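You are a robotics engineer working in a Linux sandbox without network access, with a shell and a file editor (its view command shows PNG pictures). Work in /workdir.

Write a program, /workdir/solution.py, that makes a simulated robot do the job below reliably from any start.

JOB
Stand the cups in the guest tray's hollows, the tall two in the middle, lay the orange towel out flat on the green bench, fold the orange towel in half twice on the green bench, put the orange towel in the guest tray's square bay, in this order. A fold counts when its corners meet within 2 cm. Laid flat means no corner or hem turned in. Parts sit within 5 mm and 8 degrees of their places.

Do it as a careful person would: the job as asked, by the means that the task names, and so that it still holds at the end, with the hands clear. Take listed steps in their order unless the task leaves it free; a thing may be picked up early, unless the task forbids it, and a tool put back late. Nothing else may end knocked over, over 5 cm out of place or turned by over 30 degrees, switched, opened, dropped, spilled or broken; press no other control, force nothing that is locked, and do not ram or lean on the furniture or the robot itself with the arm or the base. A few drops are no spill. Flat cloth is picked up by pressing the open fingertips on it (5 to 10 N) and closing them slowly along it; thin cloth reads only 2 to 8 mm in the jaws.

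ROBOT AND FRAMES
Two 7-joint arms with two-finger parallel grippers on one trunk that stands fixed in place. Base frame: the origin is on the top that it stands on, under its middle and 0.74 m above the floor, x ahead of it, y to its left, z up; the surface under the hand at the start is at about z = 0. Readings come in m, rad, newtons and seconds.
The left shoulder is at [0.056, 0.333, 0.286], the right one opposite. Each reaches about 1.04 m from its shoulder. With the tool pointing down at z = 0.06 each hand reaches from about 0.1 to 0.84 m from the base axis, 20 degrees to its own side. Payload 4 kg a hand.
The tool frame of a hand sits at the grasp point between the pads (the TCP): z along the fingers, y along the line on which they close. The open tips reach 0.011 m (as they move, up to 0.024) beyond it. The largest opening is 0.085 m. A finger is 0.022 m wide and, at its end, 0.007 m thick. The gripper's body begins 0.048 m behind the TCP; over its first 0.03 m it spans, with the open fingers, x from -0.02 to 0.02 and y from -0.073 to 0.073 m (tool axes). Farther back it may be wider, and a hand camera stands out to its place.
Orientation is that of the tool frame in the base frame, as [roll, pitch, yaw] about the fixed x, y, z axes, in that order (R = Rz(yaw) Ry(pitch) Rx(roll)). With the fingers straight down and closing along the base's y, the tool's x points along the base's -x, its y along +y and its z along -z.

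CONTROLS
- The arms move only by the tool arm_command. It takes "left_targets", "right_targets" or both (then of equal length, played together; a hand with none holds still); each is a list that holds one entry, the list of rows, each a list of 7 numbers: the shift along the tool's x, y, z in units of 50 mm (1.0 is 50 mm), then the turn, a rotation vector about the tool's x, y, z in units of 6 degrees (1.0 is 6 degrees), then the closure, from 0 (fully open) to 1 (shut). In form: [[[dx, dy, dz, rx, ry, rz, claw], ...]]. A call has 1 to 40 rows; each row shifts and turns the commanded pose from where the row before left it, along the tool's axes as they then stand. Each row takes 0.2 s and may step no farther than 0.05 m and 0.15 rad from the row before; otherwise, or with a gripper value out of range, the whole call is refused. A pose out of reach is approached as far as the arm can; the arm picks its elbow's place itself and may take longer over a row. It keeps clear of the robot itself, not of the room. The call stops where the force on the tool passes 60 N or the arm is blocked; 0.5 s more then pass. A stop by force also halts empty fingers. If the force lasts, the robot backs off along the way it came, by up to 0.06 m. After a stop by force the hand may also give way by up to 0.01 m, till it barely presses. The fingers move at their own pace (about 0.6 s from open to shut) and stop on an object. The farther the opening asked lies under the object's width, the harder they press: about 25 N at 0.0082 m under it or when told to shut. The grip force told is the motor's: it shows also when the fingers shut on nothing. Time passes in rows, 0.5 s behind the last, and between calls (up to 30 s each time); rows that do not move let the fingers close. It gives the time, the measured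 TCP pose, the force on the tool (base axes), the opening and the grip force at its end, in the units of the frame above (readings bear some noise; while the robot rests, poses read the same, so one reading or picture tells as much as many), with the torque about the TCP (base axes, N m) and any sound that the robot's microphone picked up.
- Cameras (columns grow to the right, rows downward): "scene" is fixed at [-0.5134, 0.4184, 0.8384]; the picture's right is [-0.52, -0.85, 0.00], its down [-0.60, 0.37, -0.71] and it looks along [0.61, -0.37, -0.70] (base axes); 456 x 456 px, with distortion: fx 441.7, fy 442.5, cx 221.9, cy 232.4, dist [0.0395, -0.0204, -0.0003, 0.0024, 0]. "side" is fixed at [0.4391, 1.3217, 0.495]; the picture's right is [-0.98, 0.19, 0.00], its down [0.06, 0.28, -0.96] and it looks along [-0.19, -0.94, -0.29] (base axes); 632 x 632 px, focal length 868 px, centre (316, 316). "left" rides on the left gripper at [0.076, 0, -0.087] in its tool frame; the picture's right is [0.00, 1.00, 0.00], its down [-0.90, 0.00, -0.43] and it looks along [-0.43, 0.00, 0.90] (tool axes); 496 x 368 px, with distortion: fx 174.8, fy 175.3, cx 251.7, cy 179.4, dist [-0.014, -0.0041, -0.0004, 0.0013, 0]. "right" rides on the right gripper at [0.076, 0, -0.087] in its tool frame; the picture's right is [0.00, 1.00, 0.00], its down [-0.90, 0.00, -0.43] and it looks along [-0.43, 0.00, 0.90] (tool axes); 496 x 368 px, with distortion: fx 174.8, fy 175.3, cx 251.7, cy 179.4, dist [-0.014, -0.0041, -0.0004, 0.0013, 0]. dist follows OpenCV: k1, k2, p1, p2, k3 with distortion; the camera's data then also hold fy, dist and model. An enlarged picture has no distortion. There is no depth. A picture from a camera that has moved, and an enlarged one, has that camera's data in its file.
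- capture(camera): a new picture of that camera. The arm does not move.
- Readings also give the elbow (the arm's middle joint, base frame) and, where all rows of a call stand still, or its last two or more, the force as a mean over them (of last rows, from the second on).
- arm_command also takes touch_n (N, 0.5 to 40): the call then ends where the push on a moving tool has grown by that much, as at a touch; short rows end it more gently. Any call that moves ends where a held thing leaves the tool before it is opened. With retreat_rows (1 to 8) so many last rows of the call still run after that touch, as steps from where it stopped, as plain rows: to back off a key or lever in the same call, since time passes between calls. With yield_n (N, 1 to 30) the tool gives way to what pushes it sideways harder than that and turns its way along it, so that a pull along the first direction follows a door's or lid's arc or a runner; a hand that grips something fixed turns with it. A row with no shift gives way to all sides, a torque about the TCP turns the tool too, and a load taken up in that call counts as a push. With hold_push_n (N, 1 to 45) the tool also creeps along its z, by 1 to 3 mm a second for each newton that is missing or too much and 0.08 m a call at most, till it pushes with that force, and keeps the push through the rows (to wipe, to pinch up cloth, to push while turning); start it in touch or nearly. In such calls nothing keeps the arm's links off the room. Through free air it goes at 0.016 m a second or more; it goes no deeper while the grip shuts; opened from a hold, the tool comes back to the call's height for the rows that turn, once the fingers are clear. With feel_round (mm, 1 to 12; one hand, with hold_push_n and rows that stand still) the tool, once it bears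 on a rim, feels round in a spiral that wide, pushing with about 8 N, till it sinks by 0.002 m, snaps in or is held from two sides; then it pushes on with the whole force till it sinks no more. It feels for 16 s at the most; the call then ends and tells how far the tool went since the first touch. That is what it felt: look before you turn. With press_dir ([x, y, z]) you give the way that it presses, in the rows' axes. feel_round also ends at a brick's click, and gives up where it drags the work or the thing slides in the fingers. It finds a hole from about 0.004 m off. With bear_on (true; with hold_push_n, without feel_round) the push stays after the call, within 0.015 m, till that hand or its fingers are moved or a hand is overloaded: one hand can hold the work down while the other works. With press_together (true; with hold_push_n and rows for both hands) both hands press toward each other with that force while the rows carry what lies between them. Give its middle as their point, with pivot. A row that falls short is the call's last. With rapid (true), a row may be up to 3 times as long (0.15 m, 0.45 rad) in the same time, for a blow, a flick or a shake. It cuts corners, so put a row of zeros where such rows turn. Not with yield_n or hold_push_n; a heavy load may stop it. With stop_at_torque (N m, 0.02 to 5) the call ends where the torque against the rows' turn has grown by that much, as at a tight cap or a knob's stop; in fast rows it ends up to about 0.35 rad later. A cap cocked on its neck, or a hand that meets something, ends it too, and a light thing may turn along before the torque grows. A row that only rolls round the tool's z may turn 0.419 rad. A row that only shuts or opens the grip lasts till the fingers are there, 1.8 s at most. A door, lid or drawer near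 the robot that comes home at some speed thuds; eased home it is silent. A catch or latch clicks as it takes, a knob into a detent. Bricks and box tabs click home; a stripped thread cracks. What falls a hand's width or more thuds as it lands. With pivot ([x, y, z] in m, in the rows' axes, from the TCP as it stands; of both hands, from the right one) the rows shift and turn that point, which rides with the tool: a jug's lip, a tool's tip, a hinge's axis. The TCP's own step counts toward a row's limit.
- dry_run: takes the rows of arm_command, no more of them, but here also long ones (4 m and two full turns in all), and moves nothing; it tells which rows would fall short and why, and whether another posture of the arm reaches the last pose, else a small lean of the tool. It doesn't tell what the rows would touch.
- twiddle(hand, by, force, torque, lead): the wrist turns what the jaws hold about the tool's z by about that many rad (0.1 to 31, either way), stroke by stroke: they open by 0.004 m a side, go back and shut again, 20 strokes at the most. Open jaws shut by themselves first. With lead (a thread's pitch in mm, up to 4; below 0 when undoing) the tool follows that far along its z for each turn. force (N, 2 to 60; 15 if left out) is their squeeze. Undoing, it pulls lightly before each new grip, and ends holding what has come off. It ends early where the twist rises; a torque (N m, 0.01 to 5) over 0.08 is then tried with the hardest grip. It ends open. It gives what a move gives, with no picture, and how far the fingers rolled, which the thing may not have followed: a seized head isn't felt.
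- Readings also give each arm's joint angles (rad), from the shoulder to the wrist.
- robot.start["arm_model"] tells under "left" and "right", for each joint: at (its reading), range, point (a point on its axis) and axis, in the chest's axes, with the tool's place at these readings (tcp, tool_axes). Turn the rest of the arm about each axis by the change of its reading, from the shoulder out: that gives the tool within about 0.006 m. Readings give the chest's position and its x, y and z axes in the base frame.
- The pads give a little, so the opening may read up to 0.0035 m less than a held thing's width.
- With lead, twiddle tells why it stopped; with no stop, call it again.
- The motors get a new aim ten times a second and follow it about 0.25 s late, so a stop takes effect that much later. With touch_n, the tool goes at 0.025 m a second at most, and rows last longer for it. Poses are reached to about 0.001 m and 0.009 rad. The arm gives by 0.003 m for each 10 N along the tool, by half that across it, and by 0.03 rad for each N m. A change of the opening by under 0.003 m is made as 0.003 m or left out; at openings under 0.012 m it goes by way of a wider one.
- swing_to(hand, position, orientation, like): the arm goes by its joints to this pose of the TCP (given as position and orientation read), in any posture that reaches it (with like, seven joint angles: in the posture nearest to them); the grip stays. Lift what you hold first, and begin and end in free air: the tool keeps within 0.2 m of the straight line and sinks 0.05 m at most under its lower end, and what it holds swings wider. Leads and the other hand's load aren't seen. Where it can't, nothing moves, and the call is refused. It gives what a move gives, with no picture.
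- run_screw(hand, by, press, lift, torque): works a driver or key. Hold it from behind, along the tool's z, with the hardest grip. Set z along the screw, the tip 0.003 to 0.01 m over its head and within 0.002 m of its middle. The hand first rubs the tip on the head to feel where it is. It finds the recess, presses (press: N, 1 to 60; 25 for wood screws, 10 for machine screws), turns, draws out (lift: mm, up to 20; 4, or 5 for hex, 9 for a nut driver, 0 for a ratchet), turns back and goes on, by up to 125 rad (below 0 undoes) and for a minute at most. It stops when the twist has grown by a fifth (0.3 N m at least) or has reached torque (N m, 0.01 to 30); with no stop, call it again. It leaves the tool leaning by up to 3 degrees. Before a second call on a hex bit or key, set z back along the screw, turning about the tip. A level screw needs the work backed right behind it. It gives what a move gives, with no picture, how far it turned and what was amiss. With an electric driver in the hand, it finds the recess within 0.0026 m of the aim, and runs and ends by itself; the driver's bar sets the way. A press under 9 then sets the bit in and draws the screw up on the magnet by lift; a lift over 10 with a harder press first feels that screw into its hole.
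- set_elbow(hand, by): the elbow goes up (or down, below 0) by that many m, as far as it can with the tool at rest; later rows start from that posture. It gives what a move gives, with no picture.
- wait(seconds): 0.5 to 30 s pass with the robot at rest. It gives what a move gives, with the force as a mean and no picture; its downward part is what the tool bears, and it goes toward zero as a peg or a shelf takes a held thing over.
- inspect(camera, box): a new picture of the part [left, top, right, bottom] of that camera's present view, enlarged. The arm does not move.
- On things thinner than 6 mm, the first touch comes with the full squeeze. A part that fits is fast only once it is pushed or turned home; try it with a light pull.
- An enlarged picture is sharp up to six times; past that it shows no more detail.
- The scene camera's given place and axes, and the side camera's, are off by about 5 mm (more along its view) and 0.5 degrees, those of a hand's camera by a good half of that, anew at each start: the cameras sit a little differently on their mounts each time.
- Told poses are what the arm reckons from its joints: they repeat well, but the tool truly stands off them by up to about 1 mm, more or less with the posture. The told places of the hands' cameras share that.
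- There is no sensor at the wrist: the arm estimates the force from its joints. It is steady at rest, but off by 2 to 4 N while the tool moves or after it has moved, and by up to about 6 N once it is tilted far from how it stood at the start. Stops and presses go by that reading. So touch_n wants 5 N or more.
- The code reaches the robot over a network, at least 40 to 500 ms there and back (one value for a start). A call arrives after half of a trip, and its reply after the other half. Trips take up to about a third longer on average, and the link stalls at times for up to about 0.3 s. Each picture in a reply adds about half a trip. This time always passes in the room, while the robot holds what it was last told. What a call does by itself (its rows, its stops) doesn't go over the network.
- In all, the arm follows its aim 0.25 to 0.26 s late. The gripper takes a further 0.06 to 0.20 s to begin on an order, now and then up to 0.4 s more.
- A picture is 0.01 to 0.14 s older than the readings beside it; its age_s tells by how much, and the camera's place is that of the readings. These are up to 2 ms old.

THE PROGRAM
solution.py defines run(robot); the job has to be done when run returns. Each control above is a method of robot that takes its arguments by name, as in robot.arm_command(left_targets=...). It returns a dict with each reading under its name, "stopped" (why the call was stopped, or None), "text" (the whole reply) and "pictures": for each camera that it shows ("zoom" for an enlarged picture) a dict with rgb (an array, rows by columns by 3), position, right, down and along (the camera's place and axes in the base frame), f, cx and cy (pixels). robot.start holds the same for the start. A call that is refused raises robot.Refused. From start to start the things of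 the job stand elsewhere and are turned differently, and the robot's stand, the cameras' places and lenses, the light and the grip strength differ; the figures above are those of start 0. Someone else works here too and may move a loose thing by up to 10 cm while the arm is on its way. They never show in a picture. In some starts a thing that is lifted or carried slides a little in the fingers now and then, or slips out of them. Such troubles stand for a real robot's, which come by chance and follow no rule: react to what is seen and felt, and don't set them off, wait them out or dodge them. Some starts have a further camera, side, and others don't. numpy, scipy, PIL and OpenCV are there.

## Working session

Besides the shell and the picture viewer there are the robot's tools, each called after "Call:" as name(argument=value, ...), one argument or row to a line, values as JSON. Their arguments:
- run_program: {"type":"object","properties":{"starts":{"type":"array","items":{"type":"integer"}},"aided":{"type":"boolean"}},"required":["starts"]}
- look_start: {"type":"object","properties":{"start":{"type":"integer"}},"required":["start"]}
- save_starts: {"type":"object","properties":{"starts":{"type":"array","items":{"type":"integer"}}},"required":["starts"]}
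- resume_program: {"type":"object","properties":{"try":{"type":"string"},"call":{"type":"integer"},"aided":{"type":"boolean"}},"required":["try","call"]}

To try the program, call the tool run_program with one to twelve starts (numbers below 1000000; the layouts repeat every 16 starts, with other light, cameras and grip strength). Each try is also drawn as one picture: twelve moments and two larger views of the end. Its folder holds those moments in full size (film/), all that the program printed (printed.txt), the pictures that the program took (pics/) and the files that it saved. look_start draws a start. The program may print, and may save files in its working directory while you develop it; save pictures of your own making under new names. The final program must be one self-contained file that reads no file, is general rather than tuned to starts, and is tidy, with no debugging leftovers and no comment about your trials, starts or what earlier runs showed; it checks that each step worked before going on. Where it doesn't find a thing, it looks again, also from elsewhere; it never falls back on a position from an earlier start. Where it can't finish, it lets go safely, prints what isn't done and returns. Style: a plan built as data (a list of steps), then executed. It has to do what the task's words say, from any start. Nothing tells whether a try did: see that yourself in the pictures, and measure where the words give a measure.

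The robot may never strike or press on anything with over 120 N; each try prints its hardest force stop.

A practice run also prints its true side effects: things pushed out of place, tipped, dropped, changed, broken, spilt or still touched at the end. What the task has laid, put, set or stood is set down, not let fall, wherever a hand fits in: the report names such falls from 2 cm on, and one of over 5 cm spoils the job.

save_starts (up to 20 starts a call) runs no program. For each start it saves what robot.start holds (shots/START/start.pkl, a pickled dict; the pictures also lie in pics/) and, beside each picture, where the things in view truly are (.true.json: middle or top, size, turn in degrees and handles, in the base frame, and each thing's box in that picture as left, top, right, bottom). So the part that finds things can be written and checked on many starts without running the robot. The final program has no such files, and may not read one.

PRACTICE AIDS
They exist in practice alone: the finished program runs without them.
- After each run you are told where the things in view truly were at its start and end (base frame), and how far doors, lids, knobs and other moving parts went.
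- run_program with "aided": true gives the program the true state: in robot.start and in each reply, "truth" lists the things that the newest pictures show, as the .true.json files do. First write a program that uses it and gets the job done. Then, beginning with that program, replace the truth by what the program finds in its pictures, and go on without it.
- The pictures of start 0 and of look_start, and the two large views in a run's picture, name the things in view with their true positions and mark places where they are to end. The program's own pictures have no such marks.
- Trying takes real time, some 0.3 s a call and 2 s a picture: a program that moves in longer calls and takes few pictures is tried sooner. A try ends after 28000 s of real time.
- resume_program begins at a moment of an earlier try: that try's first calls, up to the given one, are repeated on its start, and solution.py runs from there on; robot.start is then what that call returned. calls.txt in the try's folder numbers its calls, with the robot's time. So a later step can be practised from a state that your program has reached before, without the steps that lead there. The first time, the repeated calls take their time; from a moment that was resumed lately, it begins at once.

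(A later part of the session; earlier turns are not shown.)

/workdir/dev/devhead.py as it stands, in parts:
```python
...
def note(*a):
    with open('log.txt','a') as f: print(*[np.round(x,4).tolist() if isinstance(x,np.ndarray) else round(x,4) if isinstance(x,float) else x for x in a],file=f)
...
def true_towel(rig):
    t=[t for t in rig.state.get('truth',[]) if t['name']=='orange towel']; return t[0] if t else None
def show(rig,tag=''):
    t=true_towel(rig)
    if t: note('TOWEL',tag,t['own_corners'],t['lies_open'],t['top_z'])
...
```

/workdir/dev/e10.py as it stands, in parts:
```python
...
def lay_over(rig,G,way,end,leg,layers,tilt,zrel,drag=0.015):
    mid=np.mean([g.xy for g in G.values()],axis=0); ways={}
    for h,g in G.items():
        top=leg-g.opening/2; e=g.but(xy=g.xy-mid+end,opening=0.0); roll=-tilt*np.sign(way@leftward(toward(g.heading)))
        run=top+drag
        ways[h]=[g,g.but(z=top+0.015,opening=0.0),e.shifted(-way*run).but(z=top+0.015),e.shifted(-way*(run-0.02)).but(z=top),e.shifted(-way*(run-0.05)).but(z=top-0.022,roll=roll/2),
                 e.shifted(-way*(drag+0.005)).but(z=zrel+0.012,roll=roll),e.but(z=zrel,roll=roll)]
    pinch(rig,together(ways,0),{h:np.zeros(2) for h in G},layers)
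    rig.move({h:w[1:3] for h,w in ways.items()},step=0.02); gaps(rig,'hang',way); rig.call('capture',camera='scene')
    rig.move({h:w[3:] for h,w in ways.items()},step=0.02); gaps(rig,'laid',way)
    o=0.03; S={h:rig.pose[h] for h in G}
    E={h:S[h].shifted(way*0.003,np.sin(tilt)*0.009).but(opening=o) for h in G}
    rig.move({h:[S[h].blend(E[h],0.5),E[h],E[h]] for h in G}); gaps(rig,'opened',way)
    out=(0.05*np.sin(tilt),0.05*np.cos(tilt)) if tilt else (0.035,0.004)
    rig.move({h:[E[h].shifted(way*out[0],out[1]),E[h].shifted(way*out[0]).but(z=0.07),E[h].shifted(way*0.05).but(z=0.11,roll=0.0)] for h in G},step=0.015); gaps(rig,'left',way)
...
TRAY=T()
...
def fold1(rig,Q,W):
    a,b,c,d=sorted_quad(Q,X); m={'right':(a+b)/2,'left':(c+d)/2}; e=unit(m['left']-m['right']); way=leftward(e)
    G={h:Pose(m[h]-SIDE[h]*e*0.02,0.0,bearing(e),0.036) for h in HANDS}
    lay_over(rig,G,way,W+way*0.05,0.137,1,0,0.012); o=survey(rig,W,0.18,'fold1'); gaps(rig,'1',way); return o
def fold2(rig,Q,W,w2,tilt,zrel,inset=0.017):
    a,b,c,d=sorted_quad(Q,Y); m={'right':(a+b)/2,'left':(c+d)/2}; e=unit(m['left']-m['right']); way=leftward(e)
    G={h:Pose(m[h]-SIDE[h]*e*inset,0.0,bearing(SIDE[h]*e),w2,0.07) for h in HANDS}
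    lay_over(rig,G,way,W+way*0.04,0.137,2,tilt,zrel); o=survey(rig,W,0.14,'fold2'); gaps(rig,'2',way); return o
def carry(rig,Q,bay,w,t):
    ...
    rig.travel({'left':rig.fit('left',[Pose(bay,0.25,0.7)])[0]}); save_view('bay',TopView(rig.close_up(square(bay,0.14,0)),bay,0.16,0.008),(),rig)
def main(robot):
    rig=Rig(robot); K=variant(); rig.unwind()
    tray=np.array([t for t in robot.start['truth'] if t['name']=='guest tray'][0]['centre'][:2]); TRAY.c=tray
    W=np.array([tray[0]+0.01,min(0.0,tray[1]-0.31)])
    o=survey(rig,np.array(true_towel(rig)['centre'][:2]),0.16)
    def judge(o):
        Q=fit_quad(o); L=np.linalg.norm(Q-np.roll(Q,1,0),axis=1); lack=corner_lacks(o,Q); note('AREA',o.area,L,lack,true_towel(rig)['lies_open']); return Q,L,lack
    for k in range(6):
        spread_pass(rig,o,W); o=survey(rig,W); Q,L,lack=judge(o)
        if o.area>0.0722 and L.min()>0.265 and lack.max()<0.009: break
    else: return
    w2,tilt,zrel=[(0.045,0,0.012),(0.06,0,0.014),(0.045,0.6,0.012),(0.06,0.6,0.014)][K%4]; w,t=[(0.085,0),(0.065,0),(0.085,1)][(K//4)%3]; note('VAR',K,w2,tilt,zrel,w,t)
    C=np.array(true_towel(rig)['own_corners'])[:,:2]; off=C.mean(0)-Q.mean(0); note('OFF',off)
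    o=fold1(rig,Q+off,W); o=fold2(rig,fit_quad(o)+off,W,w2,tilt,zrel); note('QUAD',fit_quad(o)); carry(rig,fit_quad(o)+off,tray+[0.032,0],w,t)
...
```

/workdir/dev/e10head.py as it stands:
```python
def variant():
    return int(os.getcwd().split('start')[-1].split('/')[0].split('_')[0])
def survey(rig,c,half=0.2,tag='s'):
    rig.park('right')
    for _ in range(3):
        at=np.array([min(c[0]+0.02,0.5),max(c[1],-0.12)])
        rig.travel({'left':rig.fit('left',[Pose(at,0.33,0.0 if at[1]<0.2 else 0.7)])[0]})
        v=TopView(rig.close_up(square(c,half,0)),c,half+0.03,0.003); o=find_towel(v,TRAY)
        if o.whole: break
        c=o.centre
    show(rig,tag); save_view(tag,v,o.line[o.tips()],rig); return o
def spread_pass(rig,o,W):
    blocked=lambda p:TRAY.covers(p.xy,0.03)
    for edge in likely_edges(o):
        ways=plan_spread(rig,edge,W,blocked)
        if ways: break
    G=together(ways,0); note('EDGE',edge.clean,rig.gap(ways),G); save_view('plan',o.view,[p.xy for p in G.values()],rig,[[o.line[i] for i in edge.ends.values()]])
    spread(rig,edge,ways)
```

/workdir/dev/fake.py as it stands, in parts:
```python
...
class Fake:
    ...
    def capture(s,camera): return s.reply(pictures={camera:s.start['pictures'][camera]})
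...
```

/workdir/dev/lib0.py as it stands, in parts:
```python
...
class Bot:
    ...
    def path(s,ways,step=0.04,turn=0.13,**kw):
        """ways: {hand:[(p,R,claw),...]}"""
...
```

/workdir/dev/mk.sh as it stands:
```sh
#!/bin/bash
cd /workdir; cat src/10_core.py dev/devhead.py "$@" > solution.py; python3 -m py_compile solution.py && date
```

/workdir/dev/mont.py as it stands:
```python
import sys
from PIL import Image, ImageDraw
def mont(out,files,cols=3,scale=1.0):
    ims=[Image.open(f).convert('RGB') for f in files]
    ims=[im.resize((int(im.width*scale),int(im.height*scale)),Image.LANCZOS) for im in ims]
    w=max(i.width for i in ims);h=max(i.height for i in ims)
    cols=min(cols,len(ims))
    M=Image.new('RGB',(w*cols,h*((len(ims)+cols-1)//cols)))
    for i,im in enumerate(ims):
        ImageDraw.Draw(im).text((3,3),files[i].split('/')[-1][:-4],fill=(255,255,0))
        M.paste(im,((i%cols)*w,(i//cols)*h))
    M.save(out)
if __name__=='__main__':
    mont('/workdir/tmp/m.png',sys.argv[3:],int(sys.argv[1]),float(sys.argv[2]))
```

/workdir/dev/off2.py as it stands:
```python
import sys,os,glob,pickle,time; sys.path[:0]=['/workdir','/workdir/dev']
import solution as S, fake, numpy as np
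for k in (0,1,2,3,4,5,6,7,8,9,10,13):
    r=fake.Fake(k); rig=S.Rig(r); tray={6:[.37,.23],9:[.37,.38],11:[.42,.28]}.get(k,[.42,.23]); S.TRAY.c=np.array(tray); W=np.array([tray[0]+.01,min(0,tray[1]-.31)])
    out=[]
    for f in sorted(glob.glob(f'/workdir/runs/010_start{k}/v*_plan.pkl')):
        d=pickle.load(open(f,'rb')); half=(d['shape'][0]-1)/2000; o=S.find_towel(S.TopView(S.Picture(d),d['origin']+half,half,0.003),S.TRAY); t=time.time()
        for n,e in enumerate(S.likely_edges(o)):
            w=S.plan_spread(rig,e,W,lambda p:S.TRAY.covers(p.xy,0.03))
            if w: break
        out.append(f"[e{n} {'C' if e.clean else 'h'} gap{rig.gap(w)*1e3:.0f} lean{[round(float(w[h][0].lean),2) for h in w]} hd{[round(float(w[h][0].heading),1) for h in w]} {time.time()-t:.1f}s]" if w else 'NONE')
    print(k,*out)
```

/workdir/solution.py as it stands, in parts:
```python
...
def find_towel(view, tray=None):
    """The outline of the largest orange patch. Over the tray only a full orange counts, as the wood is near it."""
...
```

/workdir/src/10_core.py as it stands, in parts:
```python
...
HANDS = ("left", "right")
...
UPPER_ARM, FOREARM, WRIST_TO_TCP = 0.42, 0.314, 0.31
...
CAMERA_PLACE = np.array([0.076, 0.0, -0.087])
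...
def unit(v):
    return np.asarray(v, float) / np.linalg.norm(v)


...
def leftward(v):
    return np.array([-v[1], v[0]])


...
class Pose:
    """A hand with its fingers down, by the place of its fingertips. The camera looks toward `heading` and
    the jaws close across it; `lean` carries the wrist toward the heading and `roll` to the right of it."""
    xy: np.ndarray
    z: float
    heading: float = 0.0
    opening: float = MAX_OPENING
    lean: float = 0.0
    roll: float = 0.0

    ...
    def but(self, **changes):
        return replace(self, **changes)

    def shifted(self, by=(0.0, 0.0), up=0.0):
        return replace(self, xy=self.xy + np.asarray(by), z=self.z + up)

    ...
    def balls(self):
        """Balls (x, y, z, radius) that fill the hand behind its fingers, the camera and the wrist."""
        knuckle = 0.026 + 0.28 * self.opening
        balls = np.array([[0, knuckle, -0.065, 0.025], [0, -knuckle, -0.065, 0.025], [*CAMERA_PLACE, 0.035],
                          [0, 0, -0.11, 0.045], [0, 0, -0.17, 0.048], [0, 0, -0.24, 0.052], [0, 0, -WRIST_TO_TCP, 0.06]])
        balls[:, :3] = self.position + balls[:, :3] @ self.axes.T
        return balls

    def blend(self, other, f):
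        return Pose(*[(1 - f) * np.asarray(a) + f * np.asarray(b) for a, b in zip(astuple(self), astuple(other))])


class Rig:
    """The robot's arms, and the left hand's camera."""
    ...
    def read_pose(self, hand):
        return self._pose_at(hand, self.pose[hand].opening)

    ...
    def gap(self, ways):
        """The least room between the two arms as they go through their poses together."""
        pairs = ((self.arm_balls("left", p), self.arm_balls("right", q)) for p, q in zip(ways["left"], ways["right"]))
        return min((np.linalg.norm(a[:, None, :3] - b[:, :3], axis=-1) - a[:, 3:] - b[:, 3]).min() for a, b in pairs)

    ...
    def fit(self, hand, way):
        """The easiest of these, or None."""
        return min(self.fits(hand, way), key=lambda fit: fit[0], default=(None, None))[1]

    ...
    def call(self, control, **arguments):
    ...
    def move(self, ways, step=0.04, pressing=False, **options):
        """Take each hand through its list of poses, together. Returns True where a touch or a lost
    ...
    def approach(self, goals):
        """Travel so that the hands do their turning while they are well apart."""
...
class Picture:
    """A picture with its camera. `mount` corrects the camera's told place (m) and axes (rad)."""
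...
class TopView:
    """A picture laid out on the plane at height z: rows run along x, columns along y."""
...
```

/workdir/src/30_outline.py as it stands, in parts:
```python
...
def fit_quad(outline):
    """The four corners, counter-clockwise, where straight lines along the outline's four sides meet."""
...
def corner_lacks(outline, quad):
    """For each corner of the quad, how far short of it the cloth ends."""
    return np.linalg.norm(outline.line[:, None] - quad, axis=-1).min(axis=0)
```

```bash
cd /workdir && python3 - <<'EOF'
s=open('src/10_core.py').read()
s=s.replace('''        balls = np.array([[0, knuckle, -0.065, 0.025], [0, -knuckle, -0.065, 0.025], [*CAMERA_PLACE, 0.035],
                          [0, 0, -0.11, 0.045], [0, 0, -0.17, 0.048], [0, 0, -0.24, 0.052], [0, 0, -WRIST_TO_TCP, 0.06]])
''','''        balls = np.array([[0, knuckle, -0.065, 0.025], [0, -knuckle, -0.065, 0.025], [*CAMERA_PLACE, 0.035],
                          [-0.05, 0.02, -0.165, 0.03], [-0.05, -0.02, -0.165, 0.03], [0, 0, -0.11, 0.045],
                          [0, 0, -0.17, 0.048], [0, 0, -0.24, 0.052], [0, 0, -WRIST_TO_TCP, 0.06]])
''')
open('src/10_core.py','w').write(s)
s=open('dev/e10.py').read()
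s=s[:s.index('def main(')]
s=s.replace("def fold2(rig,Q,W,w2,tilt,zrel,inset=0.017):","def fold2(rig,Q,W,w2,tilt,zrel,inset=0.021,lean=0.22):").replace("w2,0.07) for h in HANDS}","w2,lean) for h in HANDS}; note('GAP2',rig.gap({h:[g] for h,g in G.items()}))")
s=s.replace("; rig.call('capture',camera='scene')","")
open('dev/e10lib.py','w').write(s+'''
def judge(rig,o):
    Q=fit_quad(o); L=np.linalg.norm(np.roll(Q,-1,0)-Q,axis=1); lack=corner_lacks(o,Q); note('AREA',o.area,L,lack,true_towel(rig)['lies_open']); return Q,L,lack
def run_no(): return int(os.getcwd().split('/')[-1].split('_')[0])
def begin(robot):
    if 'left' not in robot.start['pictures']: robot.start['pictures']['left']=robot.capture(camera='left')['pictures']['left']
    rig=Rig(robot); tray=np.array({6:[.37,.23],9:[.37,.38],11:[.42,.28]}.get(variant(),[.42,.23])); TRAY.c=tray
    return rig,tray,np.array([tray[0]+0.01,min(0.0,tray[1]-0.31)])
def run(robot):
    try: main(robot)
    except Exception:
        import traceback; note(traceback.format_exc()); print('failed')
''')
EOF
cat > dev/e11.py <<'EOF'
def stretch(rig,a,b,by):
    e=unit(b-a); P=sorted((a,b),key=lambda p:p[1]+0.6*p[0]); mid=(a+b)/2
    G={h:rig.fit(h,[Pose(p,0.0,0.0,0.012)])[0] for h,p in zip(('right','left'),P)}
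    rig.approach({h:p.but(z=0.1) for h,p in G.items()})
    rig.move({h:[p.but(z=0.02),p.but(z=0.007),p.but(z=-0.0015)] for h,p in G.items()},pressing=True)
    S={h:p.but(z=rig.read_pose(h).z-0.002) for h,p in G.items()}; E={h:p.shifted(by*unit(p.xy-mid)) for h,p in S.items()}
    rig.move({h:[S[h].blend(E[h],f) for f in np.linspace(0,1,7)]+[E[h]] for h in G},pressing=True); show(rig,'stretched')
    rig.move({h:[E[h].shifted(up=0.004),E[h].shifted(up=0.02),E[h].but(z=0.1)] for h in G}); show(rig,'up')
def main(robot):
    rig,tray,W=begin(robot); o=survey(rig,W); Q,L,lack=judge(rig,o)
    for _ in range(3):
        k=L.argmin()
        if L[k]>0.268: break
        a,b=Q[k],Q[(k+1)%4]; e=unit(b-a); inw=leftward(e)
        stretch(rig,a+0.032*e+0.025*inw,b-0.032*e+0.025*inw,(0.275-L[k])/2+0.008); o=survey(rig,W); Q,L,lack=judge(rig,o)
    w2,tilt,zrel,w,t={5:(0.045,0,0.012,0.085,0),6:(0.06,0,0.014,0.085,1)}[variant()]; note('VAR',w2,tilt,zrel,w,t)
    C=np.array(true_towel(rig)['own_corners'])[:,:2]; off=C.mean(0)-Q.mean(0); note('OFF',off)
    o=fold1(rig,Q+off,W); o=fold2(rig,fit_quad(o)+off,W,w2,tilt,zrel); note('QUAD',fit_quad(o)); carry(rig,fit_quad(o)+off,tray+[0.032,0],w,t)
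EOF
dev/mk.sh src/30_outline.py src/40_cloth.py src/45_spread.py dev/e10head.py dev/e10lib.py dev/e11.py; python3 dev/off2.py | cut -c1-100
```

```text
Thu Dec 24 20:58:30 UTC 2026
0 [e0 h gap11 lean[0.0, 0.0] hd[1.3, -1.3] 0.1s] [e0 h gap18 lean[0.0, 0.0] hd[1.4, -1.2] 0.1s] [e0 
1 [e0 h gap11 lean[0.0, -0.16] hd[1.3, -1.6] 0.1s]
2 [e0 h gap10 lean[0.0, 0.0] hd[-0.5, -0.5] 0.1s] [e0 C gap67 lean[0.0, 0.0] hd[-0.1, -0.1] 0.0s]
3 [e0 h gap20 lean[0.05, 0.0] hd[1.6, -1.1] 0.1s] [e0 C gap63 lean[0.0, 0.0] hd[0.0, 0.0] 0.0s]
4 [e0 h gap11 lean[0.0, 0.12] hd[-0.6, -0.9] 0.1s] [e0 C gap64 lean[0.0, 0.0] hd[-0.0, -0.0] 0.0s]
5 [e0 h gap7 lean[0.0, 0.12] hd[-0.5, -1.3] 0.1s] [e0 h gap7 lean[0.0, 0.0] hd[1.6, -1.2] 0.1s] [e0 
6 [e0 h gap10 lean[0.0, 0.0] hd[2.4, -0.7] 0.1s] [e0 C gap61 lean[0.0, 0.0] hd[-0.0, -0.0] 0.0s]
7 [e0 h gap11 lean[-0.16, 0.12] hd[-0.6, -1.4] 0.1s] [e0 h gap32 lean[0.12, 0.0] hd[1.4, -1.2] 0.1s]
8 [e0 h gap6 lean[0.0, 0.0] hd[1.5, -1.4] 0.1s] [e0 C gap59 lean[0.0, 0.0] hd[0.2, -2.9] 0.0s]
9 [e0 h gap11 lean[0.0, 0.0] hd[2.1, -1.1] 0.1s] [e0 C gap61 lean[0.0, 0.0] hd[3.1, -0.1] 0.0s]
10 [e0 h gap19 lean[0.0, 0.0] hd[2.3, -1.3] 0.1s] [e0 C gap57 lean[0.0, 0.0] hd[-0.0, -0.0] 0.0s]
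13 [e0 h gap24 lean[0.12, 0.0] hd[1.0, -1.6] 0.1s] [e0 C gap60 lean[0.0, 0.0] hd[0.1, 0.1] 0.0s] [e0
```

Call:
resume_program(
  try="012_start5",
  call=25,
  aided=true,
)

```text
start 5: the program ran to its end; ended at 173 s after 41 calls; force stops 0; side effects: none; picture: runs/013_start5/film.png
truly, at the start (base frame, m): low tasting cup middle [0.167, 0.231, 0.014], turned -67.0 degrees; tall aroma cup middle [0.241, 0.295, 0.025], turned -156.0 degrees; tall aroma cup middle [0.087, 0.063, 0.025], turned 104.0 degrees; low tasting cup middle [0.18, 0.015, 0.014], turned -177.0 degrees; orange towel middle [0.436, -0.2, 0.017], its own corners [[0.408, -0.12, 0.002], [0.406, -0.193, 0.001], [0.377, -0.263, 0.002], [0.547, -0.145, 0.017]], 24% lying open; green bench top [0.345, -0.195, 0.0], turned -90.0 degrees; guest tray's square bay top [0.452, 0.23, 0.006], turned -90.0 degrees; guest tray middle [0.42, 0.23, 0.009], turned -90.0 degrees; red tape gun middle [0.253, 0.552, 0.029], turned 5.0 degrees
truly, at the end (base frame, m): low tasting cup middle [0.167, 0.231, 0.014], turned -67.0 degrees; tall aroma cup middle [0.241, 0.295, 0.025], turned -156.0 degrees; tall aroma cup middle [0.087, 0.063, 0.025], turned 104.0 degrees; low tasting cup middle [0.18, 0.015, 0.014], turned -177.0 degrees; orange towel middle [0.432, -0.085, 0.003], its own corners [[0.29, -0.141, 0.001], [0.294, -0.149, 0.001], [0.566, -0.155, 0.001], [0.565, -0.15, 0.001]], 50% lying open; green bench top [0.345, -0.195, 0.0], turned -90.0 degrees; guest tray's square bay top [0.452, 0.23, 0.006], turned -90.0 degrees; guest tray middle [0.42, 0.23, 0.009], turned -90.0 degrees
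failed
```

Call:
resume_program(
  try="012_start6",
  call=25,
  aided=true,
)

```text
start 6: the program ran to its end; ended at 162 s after 43 calls; force stops 0; side effects: fold bench is still touched; guest towel is still touched; picture: runs/014_start6/film.png
truly, at the start (base frame, m): low tasting cup middle [0.107, -0.014, 0.014], turned 161.0 degrees; tall aroma cup middle [0.186, 0.227, 0.025], turned 178.0 degrees; tall aroma cup middle [0.198, 0.129, 0.025], turned 159.0 degrees; low tasting cup middle [0.073, 0.232, 0.014], turned -43.0 degrees; orange towel middle [0.369, -0.172, 0.018], its own corners [[0.337, -0.09, 0.007], [0.342, -0.167, 0.001], [0.315, -0.268, 0.002], [0.453, -0.103, 0.011]], 24% lying open; green bench top [0.295, -0.195, 0.0], turned -90.0 degrees; guest tray's square bay top [0.402, 0.23, 0.006], turned -90.0 degrees; guest tray middle [0.37, 0.23, 0.009], turned -90.0 degrees
truly, at the end (base frame, m): low tasting cup middle [0.107, -0.014, 0.014], turned 161.0 degrees; tall aroma cup middle [0.186, 0.227, 0.025], turned 178.0 degrees; tall aroma cup middle [0.198, 0.129, 0.025], turned 159.0 degrees; low tasting cup middle [0.073, 0.232, 0.014], turned -43.0 degrees; orange towel middle [0.383, -0.085, 0.003], its own corners [[0.241, -0.143, 0.001], [0.246, -0.15, 0.002], [0.517, -0.152, 0.018], [0.504, -0.132, 0.001]], 51% lying open; green bench top [0.295, -0.195, 0.0], turned -90.0 degrees; guest tray's square bay top [0.402, 0.23, 0.006], turned -90.0 degrees; guest tray middle [0.37, 0.23, 0.009], turned -90.0 degrees
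failed
```

```bash
cd /workdir; for r in 013 014; do python3 dev/sum9.py $r | sed 's/ w0[^ ]* g[^ ]*//g' | cut -c1-700; grep "^GAP2" runs/${r}_*/log.txt;  grep "^  t" runs/${r}_*/log.txt | tail -3 | cut -c1-330; done; grep -A2 -B4 "TOWEL stretched" runs/013_start5/log.txt | sed 's/ ez[^|]*\]//g' | cut -c1-200 | head -20; python3 dev/mont.py 4 0.7 runs/013_start5/v*.png runs/014_start6/v*.png
```

```text
5: A71(L256,c12,0.94) A721(L262,c7,0.96) A74(L266,c4,0.98) A743(L269,c4,0.99) 
    VAR 0.045 0 0.012 0.085 0 H2.3/2.3 hang=13 laid=9 opened=9 left=9 1=9(z16) !!<run_path>.Trouble: an arm did not get to its pose ::   t 172.4 arm | l [0.4326,-0.0186,0.1126] F[-3.2,21.8,-11.2] ez0.63 q[0.6,0.6,-0.1,1.7,-0.3,0.7,1.2] | r [0.4335,-0.1434,0.1287] F[3.5,-23.0,16.4] ez0.67 q[0.2,0.4,-0.0,2.0,-0.5,0.6,1.6]  
GAP2 -0.0633
  t 163.6 arm | l [0.4499,-0.0803,0.3412] F[0.5,2.0,0.3] w0.0853 g0.1 ez0.62 q[0.7,0.7,-0.3,0.8,0.2,1.7,2.2] | r [0.3797,-0.4806,0.2298] F[0.6,2.9,2.4] w0.0853 g0.1 ez0.70 q[-0.3,0.2,0.2,1.9,-0.0,1.0,2.9]  
  t 168.8 arm | l [0.4329,-0.0319,0.1214] F[0.1,0.5,-0.1] w0.0443 g0.1 ez0.63 q[0.6,0.6,-0.0,1.7,-0.2,0.7,1.1] | r [0.3802,-0.48,0.2303] F[0.9,0.0,2.5] w0.0853 g0.0 ez0.70 q[-0.2,0.2,0.3,1.9,-0.1,1.0,2.0]  
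  t 172.4 arm | l [0.4326,-0.0186,0.1126] F[-3.2,21.8,-11.2] w0.0443 g0.1 ez0.63 q[0.6,0.6,-0.1,1.7,-0.3,0.7,1.2] | r [0.4335,-0.1434,0.1287] F[3.5,-23.0,16.4] w0.0447 g0.1 ez0.67 q[0.2,0.4,-0.0,2.0,-0.5,0.6,1.6]  
6: A707(L256,c11,0.95) A73(L268,c8,0.98) A732(L268,c8,0.98) A732(L269,c7,0.98) 
    VAR 0.06 0 0.014 0.085 1 H2.4/2.4 hang=37 laid=23 opened=23 left=23 1=23(z19) !!<run_path>.Trouble: an arm did not get to its pose ::   t 162.3 arm | l [0.3659,-0.01,0.019] F[-16.5,38.5,11.3] ez0.60 q[0.6,0.7,-0.2,2.0,-0.2,0.3,1.1] | r [0.3882,-0.1508,0.028] F[5.5,-38.7,37.9] ez0.63 q[0.2,0.6,-0.2,2.2,-0.4,0.2,1.6]  
GAP2 -0.0619
  t 159.3 arm | l [0.3712,-0.0111,0.1096] F[-11.3,35.7,-9.5] w0.0612 g0.1 ez0.65 q[0.6,0.5,-0.1,2.0,-0.3,0.5,1.1] | r [0.3784,-0.1327,0.1269] F[6.1,-34.5,11.8] w0.0621 g0.1 ez0.68 q[0.2,0.4,-0.1,2.2,-0.5,0.6,1.6]  
  t 160.2 set | l [0.3599,-0.003,0.1096] F[-12.1,38.4,-10.1] w0.0612 g0.1 ez0.66 q[0.6,0.5,-0.2,2.0,-0.3,0.5,1.2] | r [0.3678,-0.1208,0.127] F[8.8,-40.2,12.8] w0.0621 g0.1 ez0.68 q[0.2,0.4,-0.2,2.2,-0.5,0.6,1.6]  {'right hand out of reach, approached as far as the arm can': 'row 1'}
  t 162.3 arm | l [0.3659,-0.01,0.019] F[-16.5,38.5,11.3] w0.066 g21.8 ez0.60 q[0.6,0.7,-0.2,2.0,-0.2,0.3,1.1] | r [0.3882,-0.1508,0.028] F[5.5,-38.7,37.9] w0.0621 g0.0 ez0.63 q[0.2,0.6,-0.2,2.2,-0.4,0.2,1.6]  
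  t 79.4 arm | l [0.5432,0.0018,0.124] F[-1.0,2.6,-0.8] w0.012 g0.0 | r [0.38,-0.4794,0.2307] F[2.0,2.1,1.7] w0.0853 g0.0  
  t 82.7 arm | l [0.543,0.0018,0.1239] F[-1.0,2.5,-0.8] w0.012 g0.1 | r [0.5456,-0.1919,0.1236] F[1.9,-1.0,3.7] w0.0124 g0.0  
  t 84.2 arm | l [0.5448,0.0002,0.0262] F[0.5,1.4,5.5] w0.012 g0.0 | r [0.5458,-0.1912,0.0259] F[-0.4,-1.0,11.0] w0.0124 g0.2  
  t 86.6 arm | l [0.5438,0.0155,0.0263] F[-0.3,-1.1,3.0] w0.012 g0.0 | r [0.5466,-0.206,0.0259] F[0.6,3.2,5.6] w0.0128 g0.3  
TOWEL stretched [[0.304, 0.055, 0.001], [0.296, -0.215, 0.001], [0.566, -0.228, 0.001], [0.556, 0.051, 0.005]] 0.96 0.018
  t 88.2 arm | l [0.5437,0.0182,0.1243] F[-0.1,0.9,0.0] w0.012 g0.1 | r [0.545,-0.209,0.1241] F[2.5,0.3,0.9] w0.0124 g0.0  
TOWEL up [[0.304, 0.055, 0.001], [0.297, -0.215, 0.001], [0.566, -0.225, 0.001], [0.557, 0.05, 0.004]] 0.96 0.018
--
  t 101.9 arm | l [0.5324,0.0191,0.1234] F[1.2,1.9,-1.1] w0.012 g0.1 | r [0.3342,0.0294,0.1222] F[1.9,0.9,3.8] w0.0124 g0.1  
  t 103.7 set | l [0.5325,0.019,0.1234] F[1.3,1.9,-1.1] w0.012 g0.0 | r [0.3345,0.0292,0.1226] F[1.2,-0.2,3.1] w0.0124 g0.0  {'right hand out of reach, approached as far as the arm can': 'row 1'}
  t 105.3 arm | l [0.5332,0.0178,0.026] F[-0.4,2.1,7.1] w0.0124 g0.5 | r [0.336,0.0297,0.0256] F[-0.6,-2.6,12.7] w0.0124 g0.1  
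  t 107.7 arm | l [0.5451,0.0172,0.0262] F[-4.1,2.4,5.9] w0.012 g0.1 | r [0.3241,0.0307,0.0257] F[5.5,-0.8,7.6] w0.0124 g0.1  
TOWEL stretched [[0.294, 0.058, 0.004], [0.294, -0.216, 0.001], [0.564, -0.221, 0.001], [0.569, 0.046, 0.01]] 0.98 0.01
  t 109.4 arm | l [0.5464,0.0183,0.1244] F[0.4,2.2,-0.6] w0.012 g0.1 | r [0.3206,0.0294,0.1238] F[0.5,1.2,2.8] w0.0124 g0.0  
TOWEL up [[0.295, 0.055, 0.002], [0.294, -0.216, 0.001], [0.564, -0.22, 0.001], [0.568, 0.05, 0.004]] 0.98 0.009
--
  t 119.8 arm | l [0.5301,-0.1977,0.1243] F[0.3,1.2,0.3] w0.0115 g0.1 | r [0.3792,-0.4799,0.2315] F[2.4,3.7,1.6] w0.0853 g0.1  
  t 122.7 arm | l [0.53,-0.1974,0.1238] F[-0.1,1.8,0.4] w0.0115 g0.1 | r [0.3275,-0.195,0.1228] F[0.8,-0.6,4.3] w0.012 g0.2  
  t 124.2 arm | l [0.5313,-0.1982,0.0262] F[-1.3,3.8,7.7] w0.0115 g0.1 | r [0.3283,-0.1956,0.0256] F[-1.2,-0.5,14.0] w0.012 g0.1  
  t 126.7 arm | l [0.541,-0.1989,0.0263] F[-4.9,1.3,5.1] w0.0115 g0.0 | r [0.3199,-0.1943,0.0257] F[8.6,-0.2,9.7] w0.0124 g0.1  
```

View /workdir/tmp/m.png

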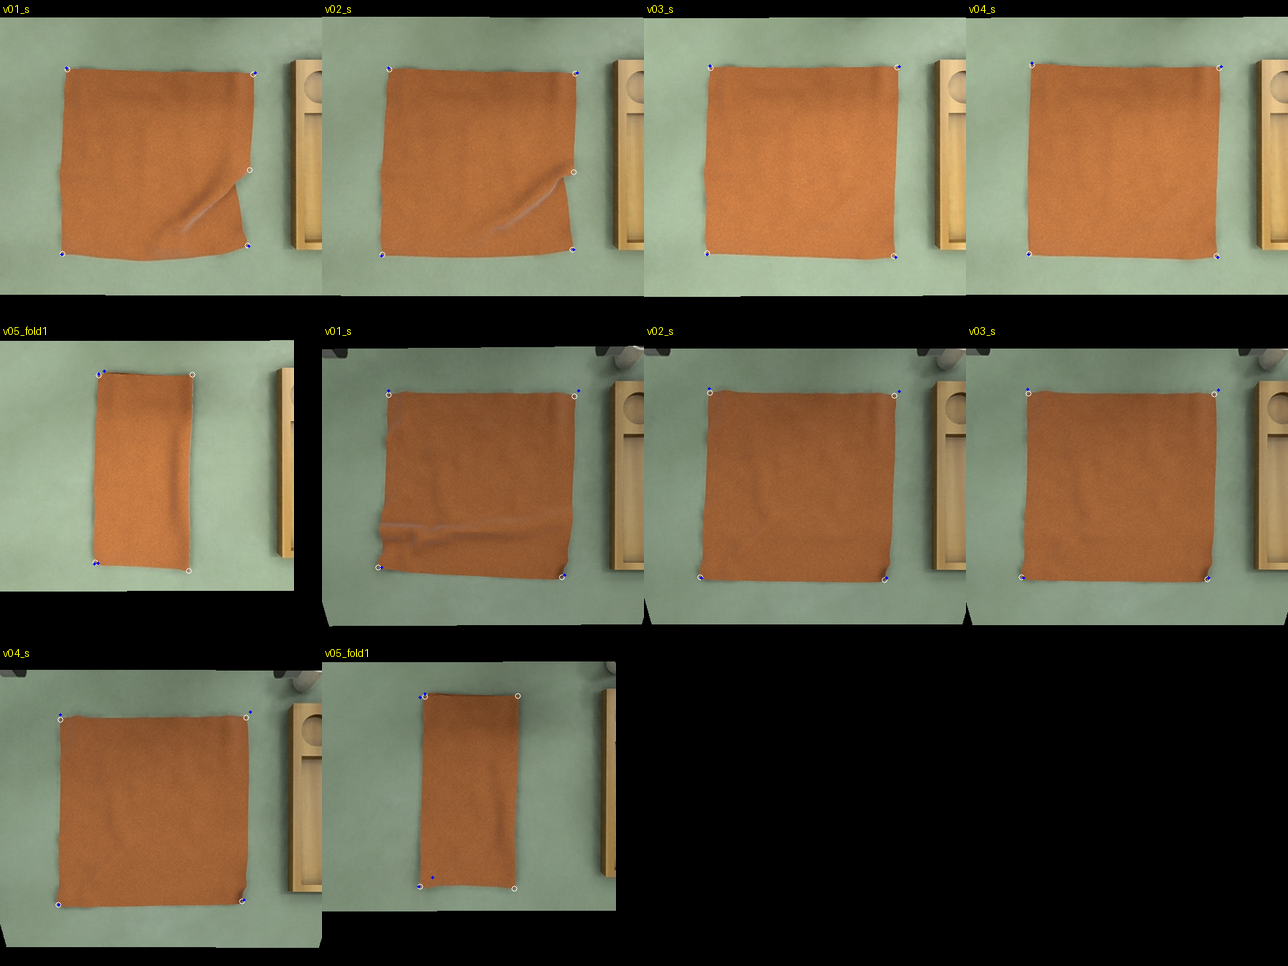

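```bash
cd /workdir && sed -i 's/\[-0.05, 0.02, -0.165, 0.03\], \[-0.05, -0.02, -0.165, 0.03\]/[0.05, 0.02, -0.165, 0.03], [0.05, -0.02, -0.165, 0.03]/' src/10_core.py && sed -i 's/The camera looks toward `heading` and/The camera looks at them toward `heading` and/' src/10_core.py && cat > dev/off3.py <<'EOF'
import sys,os,glob,pickle,time; sys.path[:0]=['/workdir','/workdir/dev']
import solution as S, numpy as np
rows=[]
for f in sorted(glob.glob('/workdir/runs/01[0-4]_start*/v*_s.pkl')):
    d=pickle.load(open(f,'rb')); k=int(f.split('start')[1].split('/')[0]); S.TRAY.c=np.array({6:[.37,.23],9:[.37,.38],11:[.42,.28]}.get(k,[.42,.23]))
    if not d['truth'] or d['truth']['lies_open']<0.9: continue
    half=(d['shape'][0]-1)/2000; o=S.find_towel(S.TopView(S.Picture(d),d['origin']+half,half,0.003),S.TRAY)
    Q=S.fit_quad(o); T=o.line[np.linalg.norm(o.line[:,None]-Q,axis=-1).argmin(0)]; C=np.array(d['truth']['own_corners']); C=C[np.linalg.norm(C[:,None,:2]-Q,axis=-1).argmin(0)]
    ln=lambda P:np.linalg.norm(np.roll(P,-1,0)-P,axis=1)
    import cv2
    dev=max(abs(cv2.pointPolygonTest((1000*Q).astype(np.float32),tuple(1000*p),True)) for p in o.line if np.linalg.norm(Q-p,axis=1).min()>0.03)
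    rows.append((d['truth']['lies_open'],f"{f[14:-6].replace('start','')} A{o.area*1e4:.0f} Q{ln(Q).min()*1e3:.0f} T{ln(T).min()*1e3:.0f} true{ln(C[:,:2]).min()*1e3:.0f} lack{S.corner_lacks(o,Q).max()*1e3:.0f} dev{dev:.0f} cz{C[:,2].max()*1e3:.0f} top{d['truth']['top_z']*1e3:.0f}"))
for r in sorted(rows): print(*r)
EOF
python3 dev/off3.py | paste - - | column -t | cut -c1-170
```

```text
bash: column: command not found
```

```bash
cd /workdir && python3 dev/off3.py | paste - - 
```

```text
0.9 011_6/v07 A664 Q247 T237 true233 lack8 dev8 cz16 top23	0.91 010_13/v05 A687 Q250 T247 true248 lack12 dev7 cz14 top25
0.93 010_0/v07 A707 Q254 T235 true225 lack22 dev9 cz23 top23	0.93 012_5/v11 A710 Q261 T251 true251 lack13 dev15 cz3 top19
0.94 010_5/v07 A716 Q260 T255 true255 lack6 dev4 cz13 top17	0.94 010_8/v05 A715 Q263 T239 true232 lack31 dev24 cz1 top19
0.94 011_2/v07 A744 Q259 T257 true260 lack7 dev11 cz13 top23	0.94 011_3/v09 A718 Q260 T254 true256 lack8 dev5 cz5 top21
0.94 011_5/v07 A713 Q255 T247 true237 lack24 dev11 cz17 top20	0.94 012_5/v05 A710 Q256 T249 true248 lack13 dev17 cz3 top19
0.94 012_5/v07 A712 Q260 T251 true250 lack13 dev15 cz3 top20	0.94 012_5/v13 A711 Q262 T251 true250 lack11 dev14 cz3 top20
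0.94 012_8/v05 A701 Q253 T250 true253 lack6 dev5 cz1 top19	0.94 013_5/v01 A710 Q256 T248 true248 lack12 dev17 cz3 top19
0.95 010_0/v09 A724 Q263 T259 true258 lack9 dev4 cz10 top13	0.95 011_3/v07 A727 Q258 T253 true251 lack5 dev4 cz18 top18
0.95 012_5/v09 A716 Q261 T253 true253 lack10 dev14 cz3 top20	0.95 012_6/v05 A708 Q256 T250 true253 lack11 dev4 cz15 top17
0.95 012_6/v07 A702 Q257 T252 true255 lack10 dev24 cz15 top25	0.95 012_7/v05 A740 Q269 T266 true264 lack5 dev4 cz10 top13
0.95 014_6/v01 A707 Q255 T250 true253 lack11 dev4 cz15 top17	0.96 010_10/v05 A720 Q266 T261 true262 lack4 dev5 cz8 top14
0.96 010_13/v07 A717 Q262 T256 true260 lack8 dev3 cz3 top14	0.96 010_6/v05 A717 Q265 T256 true260 lack10 dev5 cz17 top17
0.96 011_11/v07 A750 Q269 T264 true262 lack5 dev2 cz7 top13	0.96 011_3/v11 A740 Q269 T264 true266 lack6 dev4 cz5 top9
0.96 012_1/v05 A737 Q262 T259 true267 lack3 dev4 cz11 top16	0.96 012_10/v05 A727 Q263 T260 true260 lack5 dev5 cz19 top19
0.96 012_3/v05 A730 Q267 T263 true261 lack5 dev3 cz7 top12	0.96 012_6/v09 A721 Q261 T259 true263 lack9 dev3 cz15 top15
0.96 012_6/v13 A708 Q260 T254 true257 lack8 dev5 cz16 top16	0.96 012_8/v07 A719 Q261 T256 true262 lack5 dev3 cz1 top15
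0.96 012_8/v09 A714 Q265 T258 true263 lack6 dev2 cz1 top13	0.96 013_5/v02 A721 Q262 T252 true253 lack7 dev12 cz4 top18
0.97 010_7/v07 A746 Q270 T268 true266 lack4 dev4 cz11 top11	0.97 011_2/v09 A747 Q269 T262 true261 lack8 dev5 cz10 top11
0.97 012_0/v07 A732 Q265 T262 true267 lack7 dev2 cz6 top12	0.97 012_6/v11 A720 Q264 T259 true258 lack8 dev3 cz15 top15
0.97 012_9/v05 A739 Q270 T263 true268 lack6 dev3 cz10 top12	0.98 010_2/v05 A756 Q273 T270 true264 lack3 dev3 cz17 top17
0.98 010_3/v05 A749 Q272 T268 true269 lack3 dev2 cz12 top12	0.98 010_5/v09 A735 Q266 T263 true265 lack6 dev3 cz4 top8
0.98 010_9/v05 A744 Q271 T266 true268 lack5 dev2 cz10 top10	0.98 012_10/v07 A738 Q269 T263 true266 lack5 dev2 cz3 top12
0.98 012_2/v05 A751 Q271 T265 true266 lack7 dev2 cz12 top15	0.98 013_5/v03 A740 Q266 T263 true270 lack4 dev3 cz4 top9
0.98 014_6/v02 A730 Q268 T263 true265 lack8 dev2 cz15 top15	0.98 014_6/v03 A732 Q268 T262 true265 lack8 dev3 cz15 top15
0.98 014_6/v04 A732 Q269 T262 true265 lack7 dev2 cz15 top15	0.99 010_4/v05 A746 Q269 T265 true268 lack4 dev3 cz6 top8
0.99 012_1/v07 A754 Q272 T268 true269 lack4 dev3 cz5 top7	0.99 012_11/v07 A761 Q274 T270 true268 lack4 dev3 cz9 top10
0.99 012_4/v05 A744 Q270 T267 true268 lack4 dev2 cz9 top9	0.99 013_5/v04 A743 Q269 T264 true271 lack4 dev3 cz4 top8
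```

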